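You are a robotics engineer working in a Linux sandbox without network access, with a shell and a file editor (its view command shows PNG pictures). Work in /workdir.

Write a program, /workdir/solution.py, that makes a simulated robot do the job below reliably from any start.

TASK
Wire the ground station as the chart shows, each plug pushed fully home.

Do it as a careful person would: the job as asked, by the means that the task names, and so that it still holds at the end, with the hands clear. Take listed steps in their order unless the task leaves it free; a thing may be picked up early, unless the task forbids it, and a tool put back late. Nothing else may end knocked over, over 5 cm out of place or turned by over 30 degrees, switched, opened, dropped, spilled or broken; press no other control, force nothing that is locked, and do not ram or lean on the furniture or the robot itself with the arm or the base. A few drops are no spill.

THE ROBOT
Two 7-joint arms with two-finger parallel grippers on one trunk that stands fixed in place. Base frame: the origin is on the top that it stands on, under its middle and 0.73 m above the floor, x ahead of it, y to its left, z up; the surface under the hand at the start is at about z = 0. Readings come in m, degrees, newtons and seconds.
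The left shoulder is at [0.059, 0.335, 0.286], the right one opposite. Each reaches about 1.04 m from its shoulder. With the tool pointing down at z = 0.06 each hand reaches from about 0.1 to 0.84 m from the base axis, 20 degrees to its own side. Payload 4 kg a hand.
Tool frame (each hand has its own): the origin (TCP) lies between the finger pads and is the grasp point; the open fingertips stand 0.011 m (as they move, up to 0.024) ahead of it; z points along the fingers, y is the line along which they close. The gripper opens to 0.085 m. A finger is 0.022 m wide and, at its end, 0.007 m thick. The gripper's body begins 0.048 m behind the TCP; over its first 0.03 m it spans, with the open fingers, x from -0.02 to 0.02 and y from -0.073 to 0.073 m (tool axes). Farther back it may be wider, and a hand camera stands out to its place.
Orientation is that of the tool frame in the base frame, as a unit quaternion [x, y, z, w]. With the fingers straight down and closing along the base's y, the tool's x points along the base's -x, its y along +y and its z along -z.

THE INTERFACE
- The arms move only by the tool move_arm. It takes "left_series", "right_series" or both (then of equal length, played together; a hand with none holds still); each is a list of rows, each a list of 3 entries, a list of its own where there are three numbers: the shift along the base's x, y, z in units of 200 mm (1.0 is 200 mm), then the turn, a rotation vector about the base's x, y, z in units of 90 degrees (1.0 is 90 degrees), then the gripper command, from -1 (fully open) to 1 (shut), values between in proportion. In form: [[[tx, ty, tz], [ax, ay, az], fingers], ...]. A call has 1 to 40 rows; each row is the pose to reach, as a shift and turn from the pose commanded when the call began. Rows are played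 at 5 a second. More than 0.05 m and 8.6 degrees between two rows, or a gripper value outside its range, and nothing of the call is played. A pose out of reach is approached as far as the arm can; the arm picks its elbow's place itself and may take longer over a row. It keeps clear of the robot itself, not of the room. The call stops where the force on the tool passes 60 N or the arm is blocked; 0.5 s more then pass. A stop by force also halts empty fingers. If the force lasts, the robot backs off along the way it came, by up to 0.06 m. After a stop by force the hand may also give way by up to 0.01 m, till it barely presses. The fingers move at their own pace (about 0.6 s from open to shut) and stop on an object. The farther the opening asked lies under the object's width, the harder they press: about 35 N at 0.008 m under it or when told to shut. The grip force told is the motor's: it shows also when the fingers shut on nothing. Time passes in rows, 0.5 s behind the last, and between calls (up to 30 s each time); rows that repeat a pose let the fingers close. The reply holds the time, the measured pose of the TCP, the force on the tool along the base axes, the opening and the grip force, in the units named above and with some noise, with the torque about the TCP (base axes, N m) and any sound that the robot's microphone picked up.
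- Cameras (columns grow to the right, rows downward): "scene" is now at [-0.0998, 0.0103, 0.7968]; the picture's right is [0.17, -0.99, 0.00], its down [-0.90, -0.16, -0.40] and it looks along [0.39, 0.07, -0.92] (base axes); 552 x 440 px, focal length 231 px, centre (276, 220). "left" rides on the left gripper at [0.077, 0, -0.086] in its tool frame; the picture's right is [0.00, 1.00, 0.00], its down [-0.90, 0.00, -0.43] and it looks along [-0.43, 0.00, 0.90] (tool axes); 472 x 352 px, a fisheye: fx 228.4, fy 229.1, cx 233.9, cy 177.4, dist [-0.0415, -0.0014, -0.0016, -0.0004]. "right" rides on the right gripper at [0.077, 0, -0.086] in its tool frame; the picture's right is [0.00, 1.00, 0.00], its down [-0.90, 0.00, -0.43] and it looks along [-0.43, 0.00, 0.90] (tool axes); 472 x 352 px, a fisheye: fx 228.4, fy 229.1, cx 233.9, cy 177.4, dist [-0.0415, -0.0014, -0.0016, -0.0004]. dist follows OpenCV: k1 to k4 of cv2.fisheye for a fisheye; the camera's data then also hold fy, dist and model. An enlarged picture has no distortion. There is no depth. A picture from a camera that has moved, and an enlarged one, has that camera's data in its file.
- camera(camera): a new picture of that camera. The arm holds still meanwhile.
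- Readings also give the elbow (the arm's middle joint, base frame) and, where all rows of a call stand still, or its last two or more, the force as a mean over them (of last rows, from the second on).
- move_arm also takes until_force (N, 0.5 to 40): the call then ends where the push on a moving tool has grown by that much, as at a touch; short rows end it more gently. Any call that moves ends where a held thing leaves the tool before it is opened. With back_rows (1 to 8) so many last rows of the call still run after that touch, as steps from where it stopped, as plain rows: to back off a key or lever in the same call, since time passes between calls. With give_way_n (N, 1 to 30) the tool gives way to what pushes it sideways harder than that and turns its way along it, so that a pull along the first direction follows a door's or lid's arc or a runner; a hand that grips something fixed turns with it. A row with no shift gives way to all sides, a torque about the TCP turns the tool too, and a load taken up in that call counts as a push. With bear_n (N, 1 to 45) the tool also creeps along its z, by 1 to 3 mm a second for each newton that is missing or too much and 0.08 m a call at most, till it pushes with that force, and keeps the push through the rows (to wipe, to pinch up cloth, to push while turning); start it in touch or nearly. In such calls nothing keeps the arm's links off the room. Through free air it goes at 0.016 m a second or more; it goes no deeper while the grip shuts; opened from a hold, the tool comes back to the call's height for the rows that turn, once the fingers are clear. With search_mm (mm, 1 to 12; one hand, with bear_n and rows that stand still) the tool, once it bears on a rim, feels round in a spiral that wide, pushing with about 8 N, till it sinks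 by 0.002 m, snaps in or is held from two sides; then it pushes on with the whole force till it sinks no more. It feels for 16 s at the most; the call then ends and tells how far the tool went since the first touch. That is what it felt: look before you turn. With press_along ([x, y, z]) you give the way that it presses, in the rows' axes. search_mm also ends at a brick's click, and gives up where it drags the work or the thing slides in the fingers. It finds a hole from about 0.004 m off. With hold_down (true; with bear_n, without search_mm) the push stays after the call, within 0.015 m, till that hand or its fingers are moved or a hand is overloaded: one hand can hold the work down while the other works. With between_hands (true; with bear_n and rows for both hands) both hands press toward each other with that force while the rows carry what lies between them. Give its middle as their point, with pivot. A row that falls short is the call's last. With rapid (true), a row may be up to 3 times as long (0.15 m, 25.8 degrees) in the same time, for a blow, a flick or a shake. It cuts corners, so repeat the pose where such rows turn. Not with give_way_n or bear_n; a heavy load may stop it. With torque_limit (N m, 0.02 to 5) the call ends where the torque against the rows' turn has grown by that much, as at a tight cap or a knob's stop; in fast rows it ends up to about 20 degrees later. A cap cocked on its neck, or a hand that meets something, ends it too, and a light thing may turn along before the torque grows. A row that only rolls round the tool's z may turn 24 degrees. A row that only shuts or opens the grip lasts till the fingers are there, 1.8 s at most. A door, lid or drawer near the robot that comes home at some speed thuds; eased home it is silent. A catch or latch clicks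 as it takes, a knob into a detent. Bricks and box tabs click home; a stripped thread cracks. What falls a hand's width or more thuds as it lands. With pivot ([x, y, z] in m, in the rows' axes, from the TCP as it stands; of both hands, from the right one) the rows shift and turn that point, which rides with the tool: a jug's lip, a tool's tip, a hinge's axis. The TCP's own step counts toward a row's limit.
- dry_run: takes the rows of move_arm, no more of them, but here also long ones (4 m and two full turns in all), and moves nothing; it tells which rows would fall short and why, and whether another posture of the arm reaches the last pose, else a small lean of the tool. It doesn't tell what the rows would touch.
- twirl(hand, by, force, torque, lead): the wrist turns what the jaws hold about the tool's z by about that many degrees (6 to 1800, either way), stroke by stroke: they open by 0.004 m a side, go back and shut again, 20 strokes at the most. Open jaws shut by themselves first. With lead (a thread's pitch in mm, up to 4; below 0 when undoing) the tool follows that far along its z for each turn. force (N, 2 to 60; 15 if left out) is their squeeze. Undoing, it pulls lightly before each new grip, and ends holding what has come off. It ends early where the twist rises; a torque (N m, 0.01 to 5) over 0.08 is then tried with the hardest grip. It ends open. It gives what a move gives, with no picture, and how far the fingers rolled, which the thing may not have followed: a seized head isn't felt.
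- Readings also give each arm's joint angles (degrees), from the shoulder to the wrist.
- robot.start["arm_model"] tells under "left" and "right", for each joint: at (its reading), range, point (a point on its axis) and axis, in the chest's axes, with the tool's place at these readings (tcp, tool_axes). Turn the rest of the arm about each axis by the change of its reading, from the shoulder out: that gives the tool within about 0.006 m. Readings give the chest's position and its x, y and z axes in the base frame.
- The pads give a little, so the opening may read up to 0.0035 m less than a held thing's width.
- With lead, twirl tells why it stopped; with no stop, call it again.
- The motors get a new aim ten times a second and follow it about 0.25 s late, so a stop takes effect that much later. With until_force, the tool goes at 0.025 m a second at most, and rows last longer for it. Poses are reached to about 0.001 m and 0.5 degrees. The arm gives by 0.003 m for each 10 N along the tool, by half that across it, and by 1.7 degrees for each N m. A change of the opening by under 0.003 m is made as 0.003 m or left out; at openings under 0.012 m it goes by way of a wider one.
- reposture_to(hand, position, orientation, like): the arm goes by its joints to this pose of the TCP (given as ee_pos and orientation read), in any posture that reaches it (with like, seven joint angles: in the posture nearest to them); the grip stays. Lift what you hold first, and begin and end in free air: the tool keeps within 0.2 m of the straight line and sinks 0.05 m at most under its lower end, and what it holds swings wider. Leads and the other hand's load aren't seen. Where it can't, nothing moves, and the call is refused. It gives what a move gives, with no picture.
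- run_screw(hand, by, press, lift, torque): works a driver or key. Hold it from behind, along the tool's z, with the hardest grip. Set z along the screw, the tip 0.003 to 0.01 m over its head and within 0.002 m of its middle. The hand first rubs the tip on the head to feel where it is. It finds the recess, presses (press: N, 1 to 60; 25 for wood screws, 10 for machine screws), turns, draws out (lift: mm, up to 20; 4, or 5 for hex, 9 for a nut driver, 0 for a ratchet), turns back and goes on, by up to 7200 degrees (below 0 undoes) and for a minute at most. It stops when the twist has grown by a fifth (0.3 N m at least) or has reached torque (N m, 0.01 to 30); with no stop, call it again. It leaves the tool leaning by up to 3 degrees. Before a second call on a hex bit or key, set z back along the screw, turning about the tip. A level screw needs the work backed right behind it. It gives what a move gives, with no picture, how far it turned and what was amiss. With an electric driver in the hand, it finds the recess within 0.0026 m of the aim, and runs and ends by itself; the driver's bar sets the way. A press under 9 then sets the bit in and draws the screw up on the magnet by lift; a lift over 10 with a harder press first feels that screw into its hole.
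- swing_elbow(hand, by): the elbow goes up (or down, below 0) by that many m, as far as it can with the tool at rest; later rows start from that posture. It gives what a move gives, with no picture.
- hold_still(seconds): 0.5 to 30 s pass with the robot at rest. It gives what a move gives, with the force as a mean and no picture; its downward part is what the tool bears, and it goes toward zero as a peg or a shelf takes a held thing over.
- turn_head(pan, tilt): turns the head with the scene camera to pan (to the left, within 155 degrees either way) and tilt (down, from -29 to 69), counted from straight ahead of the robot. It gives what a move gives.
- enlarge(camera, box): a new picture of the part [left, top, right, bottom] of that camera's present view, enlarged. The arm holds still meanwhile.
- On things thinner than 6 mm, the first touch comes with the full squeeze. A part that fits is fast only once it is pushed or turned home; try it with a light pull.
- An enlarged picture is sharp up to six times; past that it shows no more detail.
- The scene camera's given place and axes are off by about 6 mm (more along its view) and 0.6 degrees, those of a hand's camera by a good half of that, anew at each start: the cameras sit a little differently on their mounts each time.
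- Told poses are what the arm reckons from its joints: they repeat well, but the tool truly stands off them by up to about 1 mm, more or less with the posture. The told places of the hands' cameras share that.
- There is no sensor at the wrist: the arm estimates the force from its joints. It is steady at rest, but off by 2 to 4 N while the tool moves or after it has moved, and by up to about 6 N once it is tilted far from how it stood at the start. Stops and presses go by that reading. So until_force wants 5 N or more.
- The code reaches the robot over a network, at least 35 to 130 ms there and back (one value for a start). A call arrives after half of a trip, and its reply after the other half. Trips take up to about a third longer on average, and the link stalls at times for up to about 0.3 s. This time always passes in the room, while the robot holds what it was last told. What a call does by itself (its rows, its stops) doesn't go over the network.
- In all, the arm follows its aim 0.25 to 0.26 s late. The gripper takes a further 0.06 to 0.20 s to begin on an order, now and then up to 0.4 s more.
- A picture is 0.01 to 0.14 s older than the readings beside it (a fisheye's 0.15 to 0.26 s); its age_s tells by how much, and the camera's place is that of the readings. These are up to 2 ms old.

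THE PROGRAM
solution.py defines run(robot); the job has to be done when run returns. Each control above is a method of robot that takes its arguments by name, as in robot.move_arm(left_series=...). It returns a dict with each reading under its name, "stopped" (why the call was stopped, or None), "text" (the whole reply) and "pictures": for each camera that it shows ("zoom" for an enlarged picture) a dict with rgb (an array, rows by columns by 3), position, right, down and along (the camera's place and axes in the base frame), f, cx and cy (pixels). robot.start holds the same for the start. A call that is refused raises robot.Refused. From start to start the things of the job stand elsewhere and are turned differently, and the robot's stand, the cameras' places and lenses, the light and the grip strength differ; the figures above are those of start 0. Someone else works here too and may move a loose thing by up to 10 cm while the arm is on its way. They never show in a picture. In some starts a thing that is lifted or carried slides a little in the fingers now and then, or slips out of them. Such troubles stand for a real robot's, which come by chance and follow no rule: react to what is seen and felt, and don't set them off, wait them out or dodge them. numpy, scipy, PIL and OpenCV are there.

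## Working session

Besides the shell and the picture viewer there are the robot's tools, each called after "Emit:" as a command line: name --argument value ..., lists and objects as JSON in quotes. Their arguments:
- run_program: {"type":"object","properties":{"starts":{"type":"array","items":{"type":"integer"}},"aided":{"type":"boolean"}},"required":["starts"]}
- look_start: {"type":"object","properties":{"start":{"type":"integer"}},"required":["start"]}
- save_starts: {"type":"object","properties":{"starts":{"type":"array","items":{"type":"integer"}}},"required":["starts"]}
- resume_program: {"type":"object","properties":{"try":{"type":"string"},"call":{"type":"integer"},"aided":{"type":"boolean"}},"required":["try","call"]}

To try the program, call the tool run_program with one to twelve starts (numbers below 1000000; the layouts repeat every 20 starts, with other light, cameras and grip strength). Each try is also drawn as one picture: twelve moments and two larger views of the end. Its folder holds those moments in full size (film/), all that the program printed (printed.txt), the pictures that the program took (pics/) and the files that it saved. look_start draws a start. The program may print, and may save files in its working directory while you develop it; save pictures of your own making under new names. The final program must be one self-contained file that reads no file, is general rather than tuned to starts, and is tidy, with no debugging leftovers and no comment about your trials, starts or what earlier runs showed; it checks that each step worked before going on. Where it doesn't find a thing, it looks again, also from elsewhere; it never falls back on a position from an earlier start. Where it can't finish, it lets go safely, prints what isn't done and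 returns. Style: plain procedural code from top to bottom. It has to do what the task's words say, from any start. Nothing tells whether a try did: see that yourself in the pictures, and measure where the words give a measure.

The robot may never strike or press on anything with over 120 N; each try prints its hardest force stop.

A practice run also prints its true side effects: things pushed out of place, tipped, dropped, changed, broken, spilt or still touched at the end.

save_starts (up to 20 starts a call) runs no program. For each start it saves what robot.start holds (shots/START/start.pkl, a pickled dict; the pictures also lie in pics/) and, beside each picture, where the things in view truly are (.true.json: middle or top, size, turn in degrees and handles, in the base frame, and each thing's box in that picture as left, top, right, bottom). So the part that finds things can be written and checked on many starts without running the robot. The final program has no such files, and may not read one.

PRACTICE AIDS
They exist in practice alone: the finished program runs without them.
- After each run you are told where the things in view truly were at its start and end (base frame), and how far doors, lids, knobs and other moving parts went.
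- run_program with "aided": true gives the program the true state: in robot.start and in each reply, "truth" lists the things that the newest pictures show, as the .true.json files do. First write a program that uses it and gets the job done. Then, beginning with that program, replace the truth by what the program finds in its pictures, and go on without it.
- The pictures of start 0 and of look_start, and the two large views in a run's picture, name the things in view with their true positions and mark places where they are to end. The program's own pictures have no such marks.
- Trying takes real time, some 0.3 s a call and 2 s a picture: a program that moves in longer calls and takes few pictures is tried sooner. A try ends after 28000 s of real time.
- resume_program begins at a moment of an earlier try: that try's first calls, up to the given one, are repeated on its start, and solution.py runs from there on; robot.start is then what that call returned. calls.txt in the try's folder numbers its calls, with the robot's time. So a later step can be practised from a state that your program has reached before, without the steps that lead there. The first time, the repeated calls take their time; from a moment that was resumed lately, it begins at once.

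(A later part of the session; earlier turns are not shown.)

Emit:
run_program --starts '[0]' --aided true

```text
start 0: the program ran to its end; ended at 3 s after 7 calls; force stops 0; side effects: none; picture: runs/003_start0/film.png
truly, at the start (base frame, m): power lead middle [0.204, 0.091, 0.003]; power plug middle [0.19, 0.311, 0.006], turned -36.0 degrees; power plug middle [0.218, -0.13, 0.006], turned -29.0 degrees; video lead middle [0.243, -0.014, 0.003]; video plug middle [0.212, 0.207, 0.006], turned 70.0 degrees; video plug middle [0.234, -0.236, 0.006], turned 14.0 degrees; power lead middle [0.312, -0.092, 0.004]; power plug middle [0.341, 0.127, 0.006], turned 29.0 degrees; power plug middle [0.285, -0.311, 0.006], turned -130.0 degrees; video lead middle [0.32, 0.031, 0.003]; video plug middle [0.297, 0.253, 0.006], turned -71.0 degrees; video plug middle [0.362, -0.188, 0.006], turned -39.0 degrees; power lead middle [0.379, 0.077, 0.003]; power plug middle [0.357, 0.298, 0.006], turned -63.0 degrees; power plug middle [0.401, -0.143, 0.006], turned -45.0 degrees; wiring chart middle [0.643, 0.008, 0.133], turned -89.0 degrees
truly, at the end (base frame, m): power lead middle [0.204, 0.091, 0.003]; power plug middle [0.19, 0.311, 0.006], turned -36.0 degrees; power plug middle [0.218, -0.13, 0.006], turned -29.0 degrees; video lead middle [0.243, -0.014, 0.003]; video plug middle [0.212, 0.207, 0.006], turned 70.0 degrees; video plug middle [0.234, -0.236, 0.006], turned 14.0 degrees; power lead middle [0.312, -0.092, 0.004]; power plug middle [0.341, 0.127, 0.006], turned 29.0 degrees; power plug middle [0.285, -0.311, 0.006], turned -130.0 degrees; video lead middle [0.32, 0.031, 0.003]; video plug middle [0.297, 0.253, 0.006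], turned -71.0 degrees; video plug middle [0.362, -0.188, 0.006], turned -39.0 degrees; power lead middle [0.379, 0.077, 0.003]; power plug middle [0.357, 0.298, 0.006], turned -63.0 degrees; power plug middle [0.401, -0.143, 0.006], turned -45.0 degrees; scrap tray middle [0.388, -0.46, 0.012], turned -90.0 degrees
0.15, -0.05]
right_gripper_width: 0.0852
right_grip_force: 0.0
right_joint angles: [-46.9, 30.5, -72.6, 81.9, 28.9, 88.3, 156.0]
right_elbow: [0.1951, -0.4888, 0.652]
left joints allow a turn about the tool's z of: [40.0, -360.0]
right joints allow a turn about the tool's z of: [360.0, -50.0]
chest position: [-0.0001, -0.0001, 0.2859]
chest axes: [[1.0, 0.0, 0.0], [0.0, 1.0, 0.0], [0.0, 0.0, 1.0]]
head pan, tilt: [9.8, 66.5]
dict_keys(['stopped', 'text', 'time_s', 'left_ee_pos', 'left_orientation', 'left_contact_force', 'left_ft_torque', 'left_gripper_width', 'left_grip_force', 'left_joint angles', 'left_elbow', 'right_ee_pos', 'right_orientation', 'right_contact_force', 'right_ft_torque', 'right_gripper_width', 'right_grip_force', 'right_joint angles', 'right_elbow', "left joints allow a turn about the tool's z of", "right joints allow a turn about the tool's z of", 'chest position', 'chest axes', 'head pan, tilt', 'truth', 'pictures']) dict_keys([])
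taken
3.93 times; it has an f, cx and cy of its own
{'position': array([-0.0998,  0.0104,  0.7968]), 'right': array([ 0.1702, -0.9854,  0.    ]), 'down': array([-0.9037, -0.1561, -0.3986]), 'along': array([ 0.3928,  0.0678, -0.9171]), 'f': 906.9, 'cx': 146.4, 'cy': 636.4, 'age_s': 0.104, 'rgb': (440, 552, 3)}
6.11 times; it has an f, cx and cy of its own
{'position': array([-0.0998,  0.0104,  0.7968]), 'right': array([ 0.1702, -0.9854,  0.    ]), 'down': array([-0.9037, -0.1561, -0.3986]), 'along': array([ 0.3928,  0.0678, -0.9171]), 'f': 1410.8, 'cx': 288.2, 'cy': 592.8, 'age_s': 0.094, 'rgb': (440, 552, 3)}
6.11 times; it has an f, cx and cy of its own
{'position': array([-0.0998,  0.0104,  0.7968]), 'right': array([ 0.1702, -0.9854,  0.    ]), 'down': array([-0.9037, -0.1561, -0.3986]), 'along': array([ 0.3928,  0.0678, -0.9171]), 'f': 1410.8, 'cx': -66.2, 'cy': 543.9, 'age_s': 0.084, 'rgb': (440, 552, 3)}
6.11 times; it has an f, cx and cy of its own
{'position': array([-0.0998,  0.0104,  0.7968]), 'right': array([ 0.1702, -0.9854,  0.    ]), 'down': array([-0.9037, -0.1561, -0.3986]), 'along': array([ 0.3928,  0.0678, -0.9171]), 'f': 1410.8, 'cx': 496.0, 'cy': 342.2, 'age_s': 0.107, 'rgb': (440, 552, 3)}
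2.30 times; it has an f, cx and cy of its own
{'position': array([-0.0998,  0.0104,  0.7968]), 'right': array([ 0.1702, -0.9854,  0.    ]), 'down': array([-0.9037, -0.1561, -0.3986]), 'along': array([ 0.3928,  0.0678, -0.9171]), 'f': 531.0, 'cx': 230.0, 'cy': 245.3, 'age_s': 0.107, 'rgb': (440, 552, 3)}
```

```bash
cd /workdir; ls -R runs/003_start0 | head -40; head -20 runs/003_start0/printed.txt; cat runs/003_start0/calls.txt
```

```text
runs/003_start0:
calls.txt
film
film.png
pics
printed.txt
solution.py

runs/003_start0/film:
00_0s.png
01_0s.png
02_0s.png
03_3s.png
04_3s.png
05_3s.png
06_3s.png
07_3s.png
08_3s.png
09_3s.png
10_3s.png
11_3s.png

runs/003_start0/pics:
000_left.json
000_left.png
000_right.json
000_right.png
000_scene.json
000_scene.png
002_scene.json
002_scene.png
003_zoom.json
003_zoom.png
004_zoom.json
004_zoom.png
005_zoom.json
005_zoom.png
006_zoom.json
006_zoom.png
007_zoom.json
/workdir/runs/003_start0 ['.link', 'solution.py', 'printed.txt', 'pics']
['Refused', 'start']
time_s: 2.6
left_ee_pos: [0.5032, 0.3658, 0.3025]
left_orientation: [0.0, 1.0, -0.001, 0.001]
left_contact_force: [-0.2, 0.2, -1.0]
left_ft_torque: [0.01, -0.07, -0.06]
left_gripper_width: 0.0852
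left_grip_force: 0.0
left_joint angles: [-38.7, 27.9, -54.1, 82.7, 22.5, 80.7, 164.3]
left_elbow: [0.205, 0.4569, 0.6599]
right_ee_pos: [0.4801, -0.3546, 0.3361]
right_orientation: [0.0, 1.0, 0.001, 0.001]
right_contact_force: [-0.1, -0.3, 0.2]
right_ft_torque: [-0.04, 0.15, -0.05]
right_gripper_width: 0.0852
right_grip_force: 0.0
right_joint angles: [-46.9, 30.5, -72.6, 81.9, 28.9, 88.3, 156.0]
right_elbow: [0.1951, -0.4888, 0.652]
left joints allow a turn about the tool's z of: [40.0, -360.0]
1 2.6 s move_arm
2 2.6 s camera
3 2.8 s enlarge
4 2.8 s enlarge
5 2.9 s enlarge
6 3.0 s enlarge
7 3.1 s enlarge
```

View /workdir/runs/003_start0/pics/003_zoom.png

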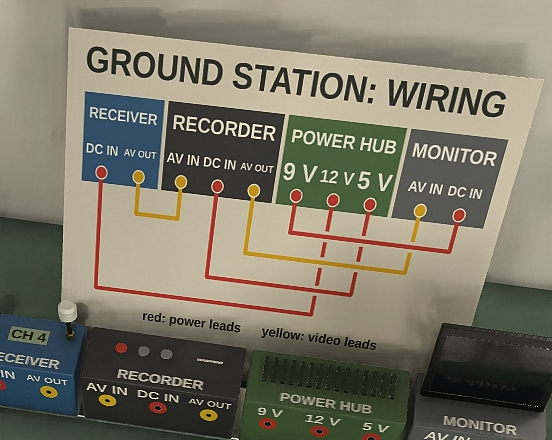

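View /workdir/runs/003_start0/pics/004_zoom.png

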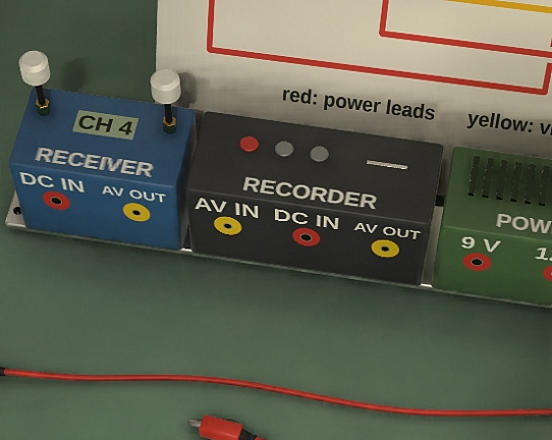

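View /workdir/runs/003_start0/pics/005_zoom.png

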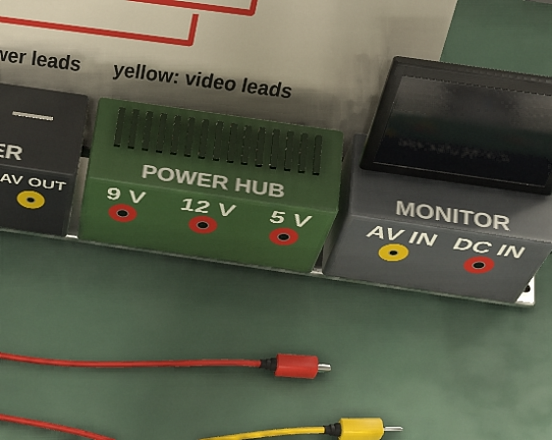

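View /workdir/runs/003_start0/pics/006_zoom.png

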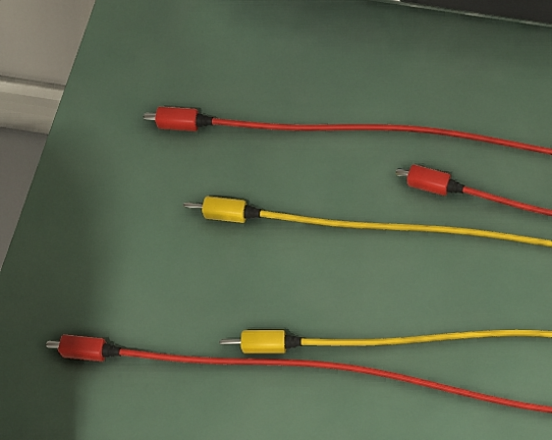

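View /workdir/runs/003_start0/film.png

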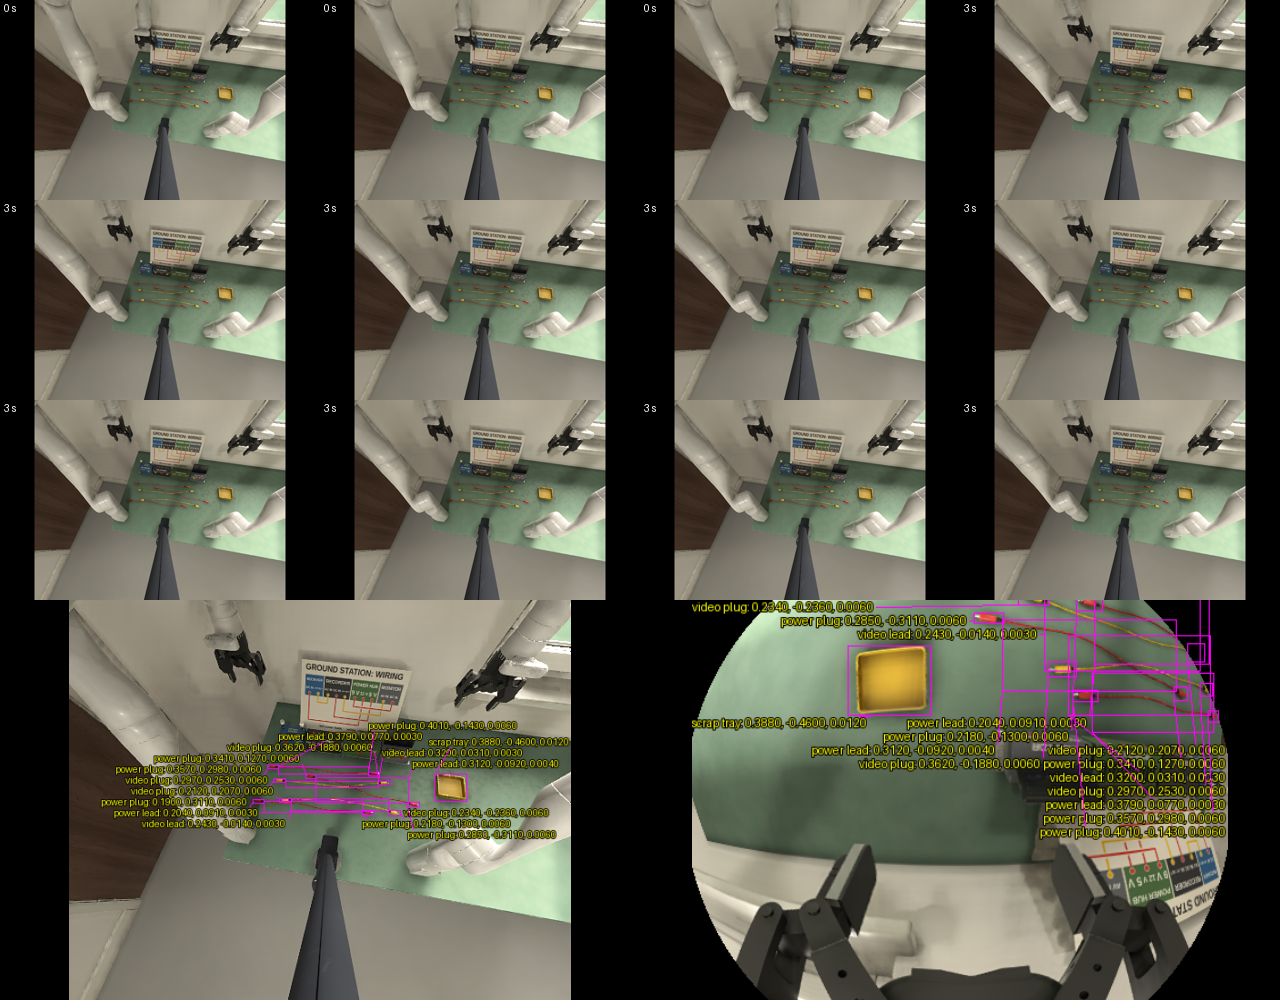

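```bash
mkdir -p /workdir/dev; cd /workdir; cat > dev/lib.py <<'EOF'
import numpy as np, pickle, json, os, time
import cv2
from scipy.spatial.transform import Rotation as Rot, Slerp

DOWN = Rot.from_quat([0, 1, 0, 0])
def tool(yaw, tilt=0.0):
    """fingers down, plug heading yaw (deg), fingers leaning toward the heading by tilt"""
    return Rot.from_euler('z', yaw, degrees=True) * Rot.from_euler('y', -tilt, degrees=True) * DOWN

class Arm:
    def __init__(s, robot):
        s.robot = robot; s.r = dict(robot.start); s.g = {'left': -1, 'right': -1}; s.n = 0; s.log = []
        for h in s.g:
            if s.r[h + '_gripper_width'] < 0.08:
                s.g[h] = 1 if s.r[h+'_grip_force'] > 10 else 1 - 2 * s.r[h + '_gripper_width'] / 0.085
    def pose(s, h):
        return np.array(s.r[h + '_ee_pos']), Rot.from_quat(s.r[h + '_orientation'])
    def upd(s, r):
        s.r.update(r); return r
    def rows(s, h, ways, step=0.04, astep=8.0):
        p0, R0 = s.pose(h); p, R = p0, R0; rows = []
        for w in ways:
            q, Q = np.array(w[0], float), w[1]
            if len(w) > 2: s.g[h] = w[2]
            rv = (Q * R.inv()).as_rotvec()
            n = max(1, int(np.ceil(max(np.linalg.norm(q - p) / step, np.degrees(np.linalg.norm(rv)) / astep))))
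            for i in range(1, n + 1):
                pi = p + (q - p) * i / n; Ri = Rot.from_rotvec(rv * i / n) * R
                rows.append((pi, Ri, s.g[h]))
            p, R = q, Q
        return rows
    def go(s, h, *ways, step=0.04, astep=8.0, hold=0, **kw):
        rows = s.rows(h, ways, step, astep); rows += [rows[-1]] * hold
        while rows:
            p0, R0 = s.pose(h)
            ser = [[((p - p0) / 0.2).tolist(), ((R * R0.inv()).as_rotvec() / (np.pi / 2)).tolist(), float(g)] for p, R, g in rows[:40]]
            rows = rows[40:]
            t = time.time()
            r = s.upd(s.robot.move_arm(**{h + '_series': ser}, **kw))
            print('go', h, len(ser), 'rows', 't', r['time_s'], r[h + '_ee_pos'], r[h + '_orientation'], 'F', r[h + '_contact_force'], 'w', r[h + '_gripper_width'], r[h + '_grip_force'], 'J', r[h + '_joint angles'], r['stopped'], 'real %.1f' % (time.time() - t))
            extra = [l for l in r['text'].split('\n') if not l.startswith(('left', 'right', 'chest', 'head', 'time_s'))]
            if extra: print('    ', extra)
            if r['stopped']: break
        return r
    def keep(s, name, p):
        p = dict(p)
        for h in ('left', 'right'):
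            p[h + '_pos'] = s.r[h + '_ee_pos']; p[h + '_quat'] = s.r[h + '_orientation']; p[h + '_w'] = s.r[h + '_gripper_width']
        p['truth'] = s.r.get('truth')
        pickle.dump(p, open(name + '.pkl', 'wb'))
        cv2.imwrite(name + '.png', p['rgb'][..., ::-1])
        return p
    def cam(s, c, name):
        r = s.robot.camera(camera=c); s.r['truth'] = r.get('truth'); return s.keep(name, r['pictures'][c])
    def zoom(s, c, box, name):
        r = s.robot.enlarge(camera=c, box=[int(round(b)) for b in box]); s.r['truth'] = r.get('truth'); return s.keep(name, r['pictures']['zoom'])

def proj(p, P):
    d = np.asarray(P, float) - p['position']
    x, y, z = d @ p['right'], d @ p['down'], d @ p['along']
    if p.get('model') == 'fisheye':
        r = np.hypot(x, y) + 1e-12; th = np.arctan2(r, z); k = p['dist']
        td = th * (1 + k[0] * th**2 + k[1] * th**4 + k[2] * th**6 + k[3] * th**8)
        return np.stack([p['cx'] + p['f'] * td * x / r, p['cy'] + p['fy'] * td * y / r], -1)
    return np.stack([p['cx'] + p['f'] * x / z, p['cy'] + p.get('fy', p['f']) * y / z], -1)

def ray(p, uv):
    uv = np.asarray(uv, float)
    x = (uv[..., 0] - p['cx']) / p['f']; y = (uv[..., 1] - p['cy']) / p.get('fy', p['f'])
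    if p.get('model') == 'fisheye':
        td = np.hypot(x, y) + 1e-12; th = td.copy(); k = p['dist']
        for _ in range(10):
            th = td / (1 + k[0] * th**2 + k[1] * th**4 + k[2] * th**6 + k[3] * th**8)
        x, y, z = np.sin(th) * x / td, np.sin(th) * y / td, np.cos(th)
    else:
        z = np.ones_like(x)
    d = x[..., None] * p['right'] + y[..., None] * p['down'] + z[..., None] * p['along']
    return d / np.linalg.norm(d, axis=-1, keepdims=True)

def onz(p, uv, z):
    d = ray(p, uv); return p['position'] + d * ((z - p['position'][2]) / d[..., 2])[..., None]
EOF
cat > solution.py <<'EOF'
import sys; sys.path.insert(0, '/workdir/dev')
from lib import *
def run(robot):
    a = Arm(robot)
    a.go('right', ([0.4, -0.45, 0.3], tool(0)))
    a.go('left', ([0.38, 0.16, 0.2], tool(0)), ([0.38, 0.16, 0.08], tool(0)))
    p = a.cam('left', 'a1'); a.zoom('left', [134, 100, 334, 250], 'a1z')
    a.go('left', ([0.40, 0.0, 0.06], tool(0, 15)))
    p = a.cam('left', 'a2'); a.zoom('left', [134, 100, 334, 250], 'a2z')
    a.go('left', ([0.40, -0.15, 0.06], tool(0, 15)))
    p = a.cam('left', 'a3'); a.zoom('left', [134, 100, 334, 250], 'a3z')
    a.go('left', ([0.357, 0.298, 0.08], tool(90, 0)))
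    p = a.cam('left', 'a4'); a.zoom('left', [184, 100, 284, 250], 'a4z')
    a.go('left', ([0.357, 0.298, 0.03], tool(90, 0)))
    p = a.cam('left', 'a5'); a.zoom('left', [184, 170, 284, 270], 'a5z')
    p = a.cam('scene', 's1')
    u, v = proj(p, [0.357, 0.298, 0.08]); a.zoom('scene', [u-45, v-36, u+45, v+36], 's1z')
    print(a.r['truth'])
EOF
```

```text
(no output)
```

Emit:
run_program --starts '[0]' --aided true

```text
start 0: the program ran to its end; ended at 12 s after 18 calls; force stops 0; side effects: none; picture: runs/004_start0/film.png
truly, at the start (base frame, m): power lead middle [0.204, 0.091, 0.003]; power plug middle [0.19, 0.311, 0.006], turned -36.0 degrees; power plug middle [0.218, -0.13, 0.006], turned -29.0 degrees; video lead middle [0.243, -0.014, 0.003]; video plug middle [0.212, 0.207, 0.006], turned 70.0 degrees; video plug middle [0.234, -0.236, 0.006], turned 14.0 degrees; power lead middle [0.312, -0.092, 0.004]; power plug middle [0.341, 0.127, 0.006], turned 29.0 degrees; power plug middle [0.285, -0.311, 0.006], turned -130.0 degrees; video lead middle [0.32, 0.031, 0.003]; video plug middle [0.297, 0.253, 0.006], turned -71.0 degrees; video plug middle [0.362, -0.188, 0.006], turned -39.0 degrees; power lead middle [0.379, 0.077, 0.003]; power plug middle [0.357, 0.298, 0.006], turned -63.0 degrees; power plug middle [0.401, -0.143, 0.006], turned -45.0 degrees; wiring chart middle [0.643, 0.008, 0.133], turned -89.0 degrees
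truly, at the end (base frame, m): power lead middle [0.204, 0.091, 0.003]; power plug middle [0.19, 0.311, 0.006], turned -36.0 degrees; power plug middle [0.218, -0.13, 0.006], turned -29.0 degrees; video lead middle [0.243, -0.014, 0.003]; video plug middle [0.212, 0.207, 0.006], turned 70.0 degrees; video plug middle [0.234, -0.236, 0.006], turned 14.0 degrees; power lead middle [0.312, -0.092, 0.004]; power plug middle [0.341, 0.127, 0.006], turned 29.0 degrees; power plug middle [0.285, -0.311, 0.006], turned -130.0 degrees; video lead middle [0.32, 0.031, 0.003]; video plug middle [0.297, 0.253, 0.006], turned -71.0 degrees; video plug middle [0.362, -0.188, 0.006], turned -39.0 degrees; power lead middle [0.379, 0.077, 0.003]; power plug middle [0.357, 0.298, 0.006], turned -63.0 degrees; power plug middle [0.401, -0.143, 0.006], turned -45.0 degrees; scrap tray middle [0.388, -0.46, 0.012], turned -90.0 degrees
12.8, 133.3, 26.4, 16.5, 57.4] None real 0.7
[{'name': 'power lead', 'centre': [0.204, 0.091, 0.003], 'corners': [[0.191, 0.29, 0.006], [0.217, -0.109, 0.006], [0.217, -0.109, 0.006], [0.191, 0.29, 0.006]], 'top_z': 0.006}, {'name': 'power plug', 'centre': [0.19, 0.311, 0.006], 'size': [0.012, 0.012, 0.045], 'yaw': -36.0, 'tilt': 90, 'foot_top_z': [0.0, 0.012]}, {'name': 'power plug', 'centre': [0.218, -0.13, 0.006], 'size': [0.012, 0.012, 0.045], 'yaw': -29.0, 'tilt': 90, 'foot_top_z': [0.0, 0.012]}, {'name': 'video lead', 'centre': [0.243, -0.014, 0.003], 'corners': [[0.217, 0.184, 0.006], [0.239, -0.213, 0.006], [0.239, -0.213, 0.006], [0.217, 0.184, 0.006]], 'top_z': 0.006}, {'name': 'video plug', 'centre': [0.212, 0.207, 0.006], 'size': [0.012, 0.012, 0.049], 'yaw': 70.0, 'tilt': 90, 'foot_top_z': [0.0, 0.012]}, {'name': 'video plug', 'centre': [0.234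, -0.236, 0.006], 'size': [0.012, 0.012, 0.049], 'yaw': 14.0, 'tilt': 90, 'foot_top_z': [0.0, 0.012]}, {'name': 'power lead', 'centre': [0.312, -0.092, 0.004], 'corners': [[0.288, -0.29, 0.006], [0.288, -0.29, 0.006], [0.339, 0.106, 0.006], [0.339, 0.106, 0.006]], 'top_z': 0.006}, {'name': 'power plug', 'centre': [0.341, 0.127, 0.006], 'size': [0.012, 0.012, 0.045], 'yaw': 29.0, 'tilt': 90, 'foot_top_z': [0.0, 0.012]}, {'name': 'power plug', 'centre': [0.285, -0.311, 0.006], 'size': [0.012, 0.012, 0.045], 'yaw': -130.0, 'tilt': 90, 'foot_top_z': [0.0, 0.012]}, {'name': 'video lead', 'centre': [0.32, 0.031, 0.003], 'corners': [[0.299, 0.229, 0.006], [0.358, -0.165, 0.006], [0.358, -0.165, 0.006], [0.299, 0.229, 0.006]], 'top_z': 0.006}, {'name': 'video plug', 'centre': [0.297, 0.253, 0.006], 'size': [0.012, 0.012, 0.049], 'yaw': -71.0, 'tilt': 90, 'foot_top_z': [0.0, 0.012]}, {'name': 'video plug', 'centre': [0.362, -0.188, 0.006], 'size': [0.012, 0.012, 0.049], 'yaw': -39.0, 'tilt': 90, 'foot_top_z': [0.0, 0.012]}, {'name': 'power lead', 'centre': [0.379, 0.077, 0.003], 'corners': [[0.36, 0.276, 0.006], [0.399, -0.122, 0.006], [0.399, -0.122, 0.006], [0.36, 0.276, 0.006]], 'top_z': 0.006}, {'name': 'power plug', 'centre': [0.357, 0.298, 0.006], 'size': [0.012, 0.012, 0.045], 'yaw': -63.0, 'tilt': 90, 'foot_top_z': [0.0, 0.012]}, {'name': 'power plug', 'centre': [0.401, -0.143, 0.006], 'size': [0.012, 0.012, 0.045], 'yaw': -45.0, 'tilt': 90, 'foot_top_z': [0.0, 0.012]}, {'name': 'scrap tray', 'centre': [0.388, -0.46, 0.012], 'size': [0.11, 0.1, 0.024], 'yaw': -90.0, 'tilt': 0, 'foot_top_z': [0.0, 0.024]}]
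```

```bash
cd /workdir; cat > dev/sheet.py <<'EOF'
import sys, cv2, numpy as np
out, ncol, files = sys.argv[1], int(sys.argv[2]), sys.argv[3:]
ims = [cv2.imread(f) for f in files]
H = max(i.shape[0] for i in ims); W = max(i.shape[1] for i in ims)
T = []
for f, i in zip(files, ims):
    t = np.zeros((H, W, 3), np.uint8); t[:i.shape[0], :i.shape[1]] = i
    cv2.putText(t, '/'.join(f.split('/')[-2:])[:-4], (3, 12), 0, 0.42, (255, 255, 0), 1); T.append(t)
while len(T) % ncol: T.append(T[0] * 0)
cv2.imwrite(out, np.vstack([np.hstack(T[i:i + ncol]) for i in range(0, len(T), ncol)]))
EOF
grep -v "^\[{" runs/004_start0/printed.txt; cd runs/004_start0; python3 ../../dev/sheet.py ../../tmp/a.png 3 a1.png a2.png a3.png a1z.png a2z.png a3z.png;  python3 ../../dev/sheet.py ../../tmp/b.png 3 a4.png a5.png s1.png a4z.png a5z.png s1z.png
```

```text
go right 6 rows t 1.8 [0.3998, -0.4505, 0.2995] [0.0, 1.0, 0.003, 0.002] F [0.7, -0.4, -1.0] w 0.0852 0.0 J [-76.2, 34.3, -90.8, 97.5, 34.3, 84.0, 161.3] None real 1.1
go left 7 rows t 3.9 [0.3796, 0.1597, 0.08] [-0.001, 1.0, 0.0, 0.0] F [0.1, 0.4, -0.9] w 0.0852 0.1 J [-1.9, 35.5, -41.9, 119.3, 37.8, 39.2, 114.7] None real 1.4
go left 5 rows t 5.7 [0.4003, -0.0005, 0.0596] [0.001, 0.992, -0.001, 0.129] F [0.2, 0.3, -1.8] w 0.0852 0.0 J [33.6, 40.1, -26.2, 109.9, 53.7, 35.9, 81.8] None real 0.9
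go left 4 rows t 7.3 [0.4001, -0.1496, 0.0604] [0.0, 0.991, 0.002, 0.131] F [-0.2, -0.2, 0.2] w 0.0852 0.0 J [45.6, 51.9, -29.0, 83.0, 47.6, 52.5, 85.5] None real 0.7
go left 12 rows t 10.7 [0.3567, 0.2989, 0.0797] [0.708, -0.706, 0.002, -0.001] F [1.4, 0.1, -1.6] w 0.0852 0.0 J [-10.9, 24.7, -21.3, 131.3, 19.7, 26.6, 63.6] None real 2.3
go left 2 rows t 11.9 [0.357, 0.2975, 0.0295] [-0.705, 0.71, 0.004, 0.001] F [-0.2, 0.1, -0.5] w 0.0852 0.0 J [-3.3, 32.8, -12.8, 133.3, 26.4, 16.5, 57.4] None real 0.7
```

View /workdir/tmp/a.png

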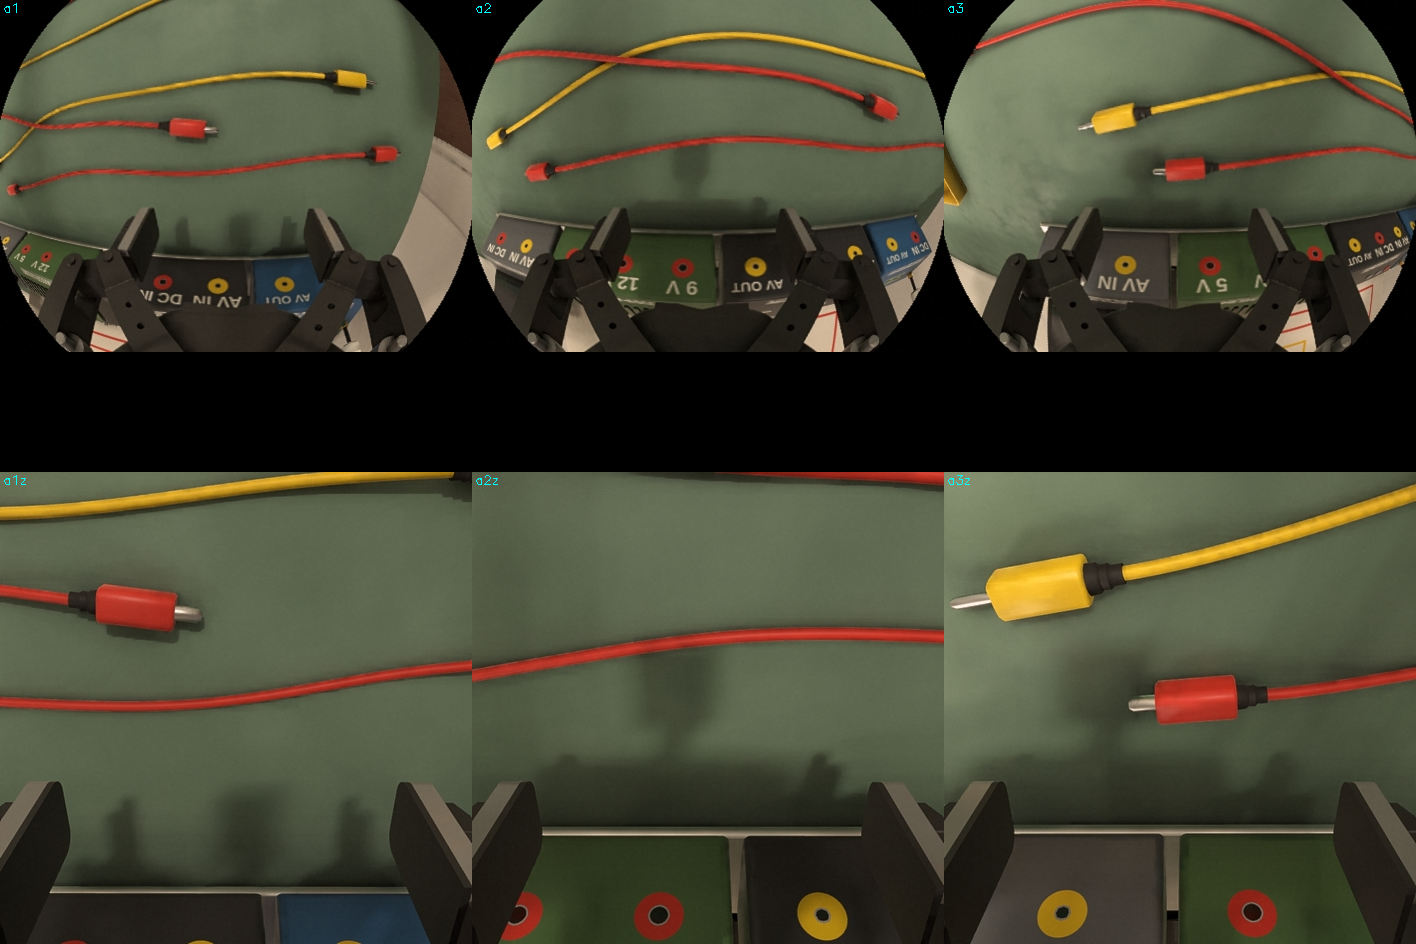

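View /workdir/tmp/b.png

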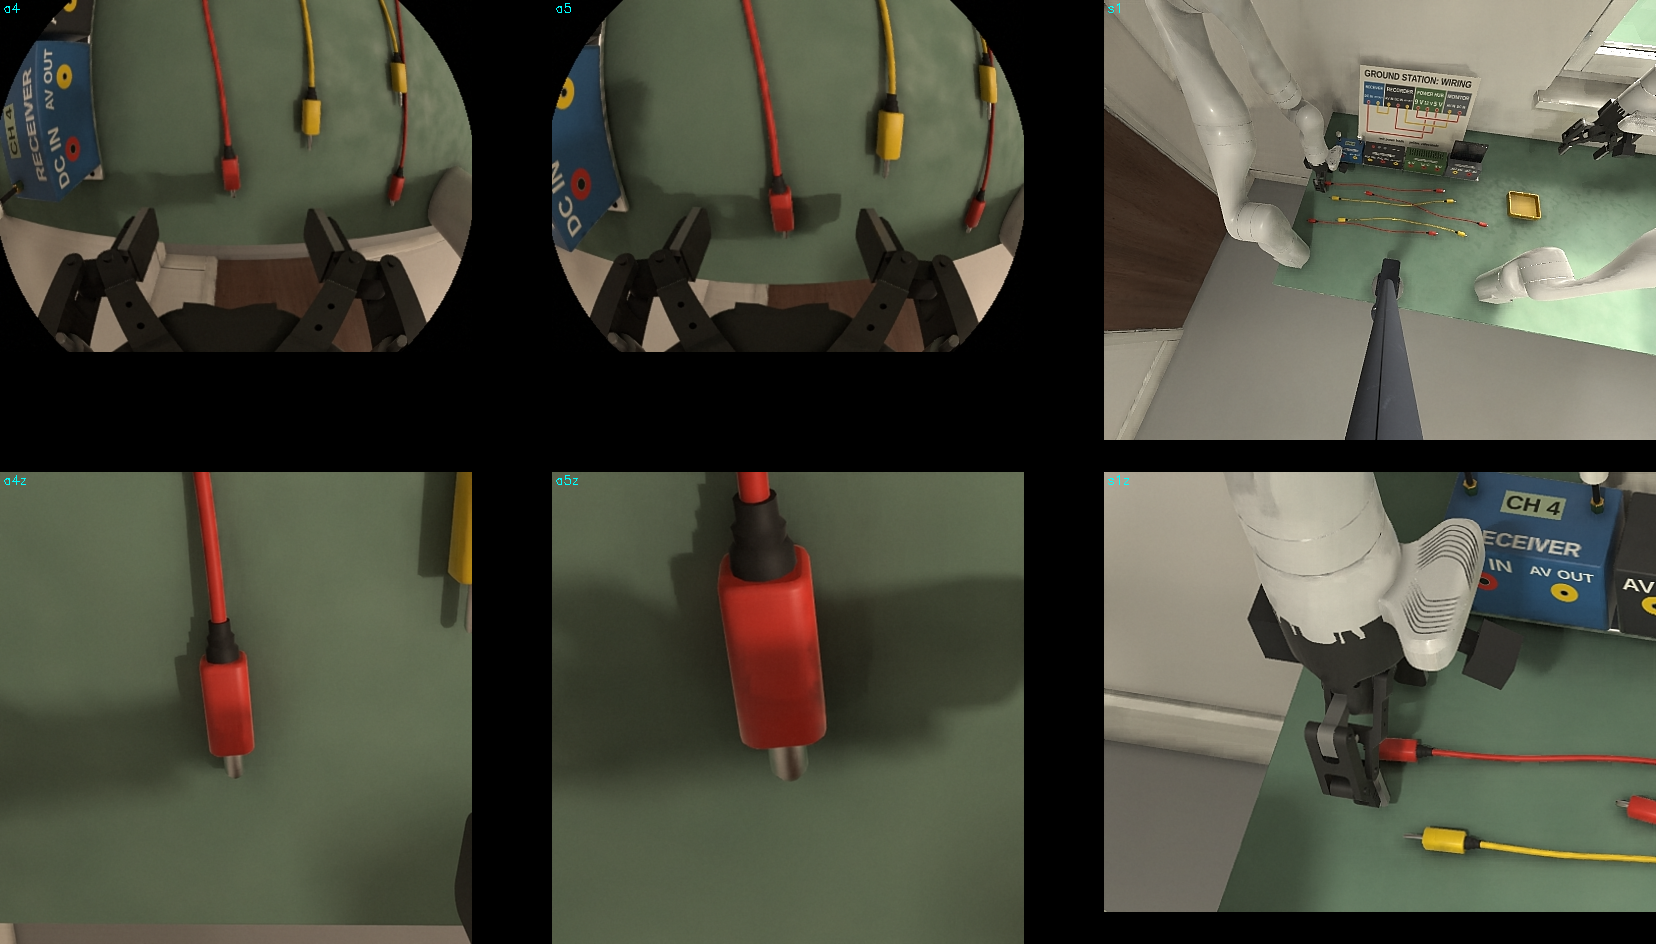

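```bash
cd /workdir; cat > tmp/top.py <<'EOF'
import sys; sys.path.insert(0,'/workdir/dev')
from lib import *
ims=[]
for s in [0,2,3,6,11,18]:
    p=pickle.load(open(f'shots/{s}/start.pkl','rb'))['pictures']['scene']
    xs=np.arange(1.1,-0.3,-0.003); ys=np.arange(0.9,-0.9,-0.003)
    X,Y=np.meshgrid(xs,ys,indexing='ij')
    uv=proj(p,np.stack([X,Y,0*X],-1)).astype(np.float32)
    im=cv2.remap(p['rgb'],uv[...,0],uv[...,1],cv2.INTER_LINEAR)[...,::-1].copy()
    im=np.clip(im*1.3,0,255).astype(np.uint8)
    for x in np.arange(-0.2,1.1,0.2):
        for y in np.arange(-0.8,0.9,0.2):
            cv2.circle(im,(int((0.9-y)/0.003),int((1.1-x)/0.003)),2 if abs(x)+abs(y)>1e-6 else 5,(255,0,255),-1)
    ims.append(im)
cv2.imwrite('tmp/a.png',np.vstack([np.hstack(ims[:3]),np.hstack(ims[3:])]))
EOF
python3 tmp/top.py
```

```text
(no output)
```

View /workdir/tmp/a.png

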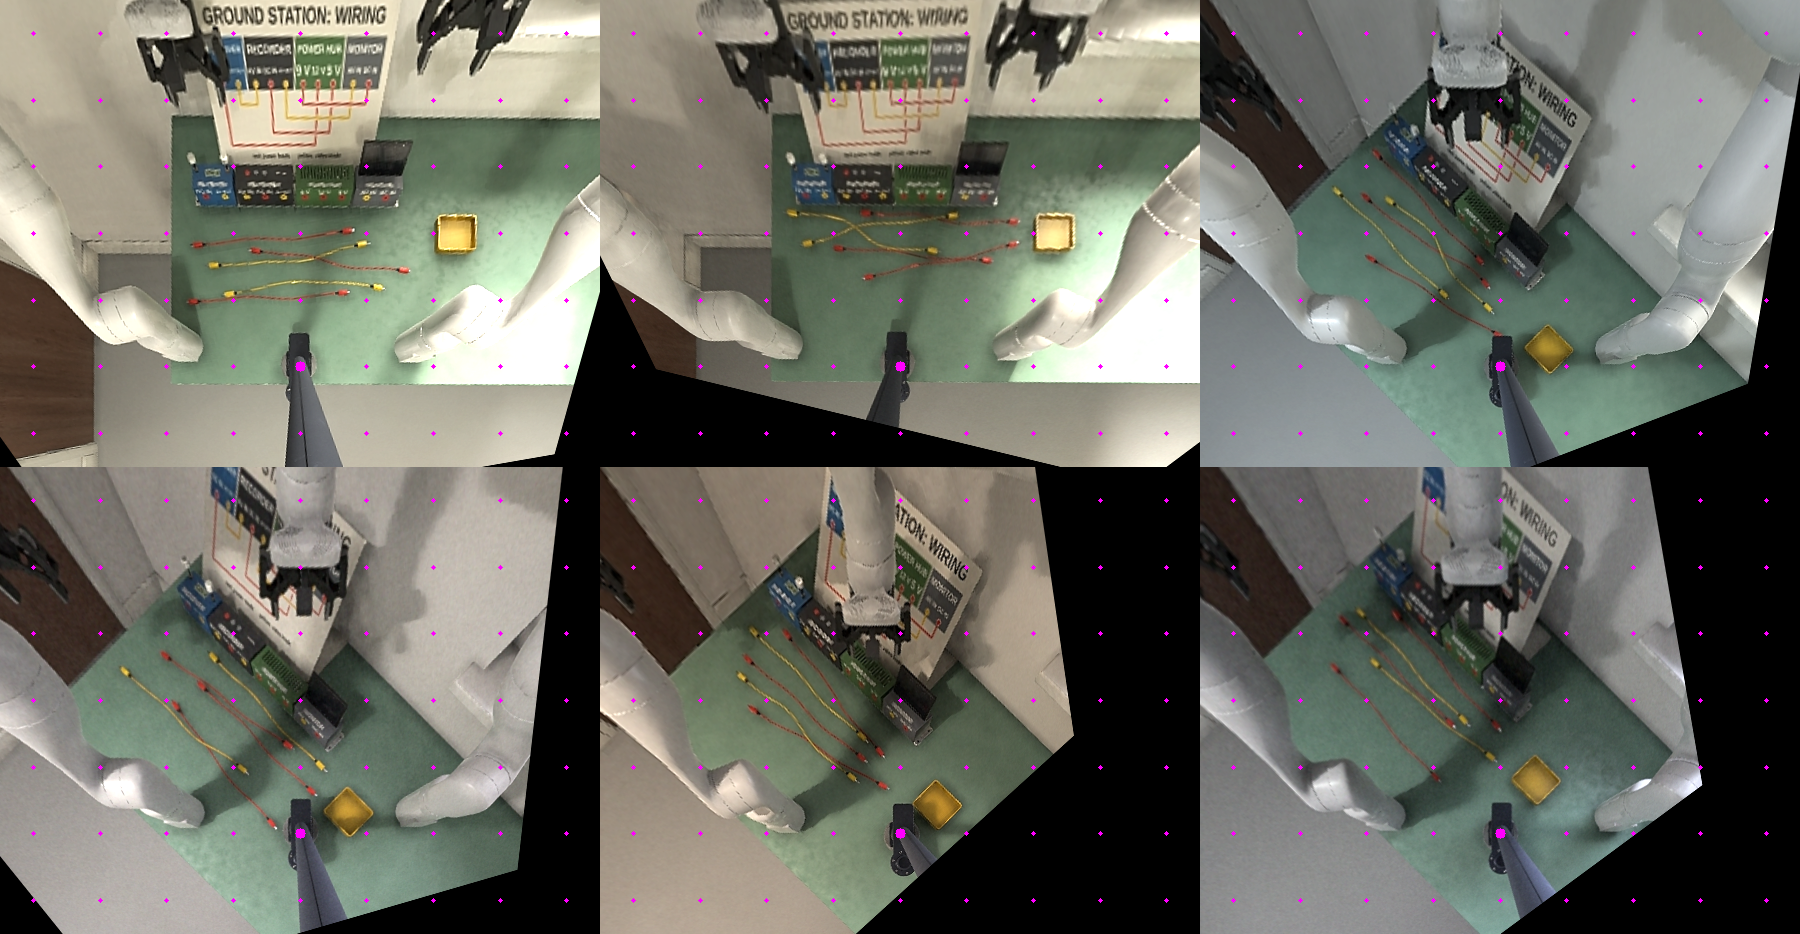

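```bash
cd /workdir; cat > solution.py <<'EOF'
import sys; sys.path.insert(0, '/workdir/dev')
from lib import *
def run(robot):
    a = Arm(robot)
    a.go('right', ([0.4, -0.45, 0.3], tool(0)))
    a.go('left', ([0.38, 0.16, 0.2], tool(0)))
    k = 0
    def shot(P, w=200):
        nonlocal k
        p = a.cam('left', 'f%02d' % k)
        u, v = proj(p, P)
        a.zoom('left', [u - w/2, min(v - w/4, 350 - w/2), u + w/2, min(v + w/4, 350)], 'z%02d' % k); k += 1
    for y in [0.26, 0.17, 0.08, -0.01, -0.10, -0.17]:
        a.go('left', ([0.43, y, 0.10], tool(0, 15)))
        shot([0.485, y, 0.03], 140)
    for y, yaw, tilt, z in [(-0.1, 25, 20, 0.1), (0.0, -25, 20, 0.1), (0.05, 30, 0, 0.09), (0.15, -30, 30, 0.14), (0.2, 30, 30, 0.12), (0.1, 0, 40, 0.14)]:
        a.go('left', ([0.41, y, z], tool(yaw, tilt)))
        shot([0.485, y + 0.075*np.tan(np.radians(yaw)), 0.03], 140)
    a.go('left', ([0.33, 0.1, 0.1], tool(0, 0), 0.72))
    a.go('right', ([0.30, -0.2, 0.22], tool(-0, 0)), ([0.30, -0.2, 0.22], tool(0, 0)))
    print(robot.dry_run(right_series=[[[0,0,0],(( tool(90, 50) * tool(0).inv()).as_rotvec()/(np.pi/2)).tolist(),-1]])['text'])
    a.go('right', ([0.33, -0.14, 0.2], Rot.from_euler('x', 70, degrees=True) * tool(-90, 0)))
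    a.cam('right', 'side')
    a.zoom('right', [130, 50, 340, 260], 'sidez')
    a.cam('left', 'closed'); a.zoom('left', [184, 170, 284, 270], 'closedz')
EOF
```

```text
(no output)
```

Emit:
run_program --starts '[0]'

```text
start 0: the program ran to its end; ended at 35 s after 46 calls; force stops 0; side effects: none; picture: runs/005_start0/film.png
truly, at the start (base frame, m): power lead middle [0.204, 0.091, 0.003]; power plug middle [0.19, 0.311, 0.006], turned -36.0 degrees; power plug middle [0.218, -0.13, 0.006], turned -29.0 degrees; video lead middle [0.243, -0.014, 0.003]; video plug middle [0.212, 0.207, 0.006], turned 70.0 degrees; video plug middle [0.234, -0.236, 0.006], turned 14.0 degrees; power lead middle [0.312, -0.092, 0.004]; power plug middle [0.341, 0.127, 0.006], turned 29.0 degrees; power plug middle [0.285, -0.311, 0.006], turned -130.0 degrees; video lead middle [0.32, 0.031, 0.003]; video plug middle [0.297, 0.253, 0.006], turned -71.0 degrees; video plug middle [0.362, -0.188, 0.006], turned -39.0 degrees; power lead middle [0.379, 0.077, 0.003]; power plug middle [0.357, 0.298, 0.006], turned -63.0 degrees; power plug middle [0.401, -0.143, 0.006], turned -45.0 degrees; wiring chart middle [0.643, 0.008, 0.133], turned -89.0 degrees
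truly, at the end (base frame, m): power lead middle [0.204, 0.091, 0.003]; power plug middle [0.19, 0.311, 0.006], turned -36.0 degrees; power plug middle [0.218, -0.13, 0.006], turned -29.0 degrees; video lead middle [0.243, -0.014, 0.003]; video plug middle [0.212, 0.207, 0.006], turned 70.0 degrees; video plug middle [0.234, -0.236, 0.006], turned 14.0 degrees; power lead middle [0.312, -0.092, 0.004]; power plug middle [0.341, 0.127, 0.006], turned 29.0 degrees; power plug middle [0.285, -0.311, 0.006], turned -130.0 degrees; video lead middle [0.32, 0.031, 0.003]; video plug middle [0.297, 0.253, 0.006], turned -71.0 degrees; video plug middle [0.362, -0.188, 0.006], turned -39.0 degrees; power lead middle [0.379, 0.077, 0.003]; power plug middle [0.357, 0.298, 0.006], turned -63.0 degrees; power plug middle [0.401, -0.143, 0.006], turned -45.0 degrees; wiring chart middle [0.643, 0.008, 0.133], turned -89.0 degrees
03, 0.129] F [0.8, -1.3, -0.2] w 0.0852 0.0 J [-12.7, 25.5, -33.1, 130.0, 53.4, 21.7, 114.6] None real 0.8
go left 3 rows t 6.1 [0.4296, 0.1697, 0.0995] [-0.001, 0.992, 0.003, 0.129] F [-1.6, 0.3, -1.0] w 0.0852 0.0 J [5.0, 28.3, -31.9, 124.3, 53.4, 28.5, 100.6] None real 0.8
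go left 3 rows t 7.6 [0.4298, 0.08, 0.1] [0.003, 0.991, 0.0, 0.133] F [0.0, -0.6, 1.1] w 0.0852 0.0 J [17.7, 33.0, -32.3, 115.4, 52.1, 35.8, 93.1] None real 0.8
go left 3 rows t 9.8 [0.4306, -0.0099, 0.1] [-0.001, 0.992, -0.001, 0.129] F [-0.7, -0.1, -0.7] w 0.0852 0.0 J [27.4, 39.3, -33.2, 102.8, 49.2, 44.3, 90.5] None real 1.4
go left 3 rows t 11.2 [0.4305, -0.0995, 0.1003] [-0.001, 0.991, 0.002, 0.131] F [-0.7, -1.4, -1.0] w 0.0852 0.1 J [36.8, 46.4, -33.1, 87.6, 47.5, 53.4, 90.2] None real 0.7
go left 2 rows t 12.4 [0.4291, -0.1699, 0.0999] [0.0, 0.992, 0.001, 0.13] F [-0.3, -0.2, -1.1] w 0.0852 0.0 J [43.5, 52.7, -32.9, 73.5, 46.2, 60.5, 92.2] None real 0.6
go left 4 rows t 14.7 [0.4103, -0.1009, 0.0997] [-0.212, 0.961, 0.034, 0.172] F [0.8, -0.7, -1.3] w 0.0852 0.0 J [48.1, 47.0, -24.3, 84.3, 44.9, 60.1, 63.8] None real 1.1
go left 7 rows t 16.9 [0.4093, 0.0002, 0.1003] [0.215, 0.961, -0.037, 0.171] F [-0.5, 0.5, -0.3] w 0.0852 0.0 J [24.5, 34.2, -33.4, 116.1, 63.5, 29.9, 99.6] None real 1.3
go left 8 rows t 19.4 [0.4108, 0.0494, 0.0899] [-0.262, 0.965, 0.002, -0.004] F [0.7, 1.1, -1.3] w 0.0852 0.1 J [15.7, 40.2, -35.0, 102.0, 29.6, 47.7, 84.8] None real 1.2
go left 9 rows t 22.7 [0.4101, 0.1504, 0.1394] [0.254, 0.932, -0.068, 0.25] F [0.5, 0.6, -0.5] w 0.0852 0.0 J [-5.6, 18.9, -37.2, 139.5, 118.7, 10.9, 67.0] None real 2.0
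go left 8 rows t 25.1 [0.4094, 0.1994, 0.1207] [-0.254, 0.932, 0.067, 0.251] F [-1.0, -0.6, -0.7] w 0.0852 0.0 J [18.6, 27.4, -33.0, 130.7, 72.2, 46.7, 40.0] None real 1.2
go left 4 rows t 26.7 [0.4102, 0.1, 0.1397] [0.003, 0.94, 0.0, 0.342] F [-0.3, -0.1, 0.4] w 0.0852 0.1 J [29.4, 28.2, -35.1, 135.6, 96.5, 48.9, 35.2] None real 1.0
go left 5 rows t 28.6 [0.3307, 0.1009, 0.0999] [-0.001, 1.0, -0.001, 0.0] F [0.8, 0.4, -1.8] w 0.0116 0.1 J [-1.1, 40.4, -60.8, 119.3, 48.0, 49.4, 91.6] None real 1.1
go right 9 rows t 31.0 [0.2995, -0.1998, 0.2201] [0.0, 1.0, 0.0, 0.001] F [1.0, -1.9, 0.3] w 0.0852 0.1 J [-42.6, 17.2, -84.8, 121.0, 20.2, 59.0, 127.3] None real 1.7
every row is in reach
go right 14 rows t 34.4 [0.3304, -0.1406, 0.1998] [0.578, 0.579, 0.405, -0.409] F [2.3, -4.5, -5.2] w 0.0852 0.1 J [-64.8, 67.5, -70.6, 134.8, -20.2, 24.7, 117.0] None real 1.9
```

```bash
cd /workdir; cd runs/005_start0; python3 ../../dev/sheet.py ../../tmp/a.png 4 z*.png;  python3 ../../dev/sheet.py ../../tmp/b.png 4 side.png sidez.png closed.png closedz.png
```

```text
(no output)
```

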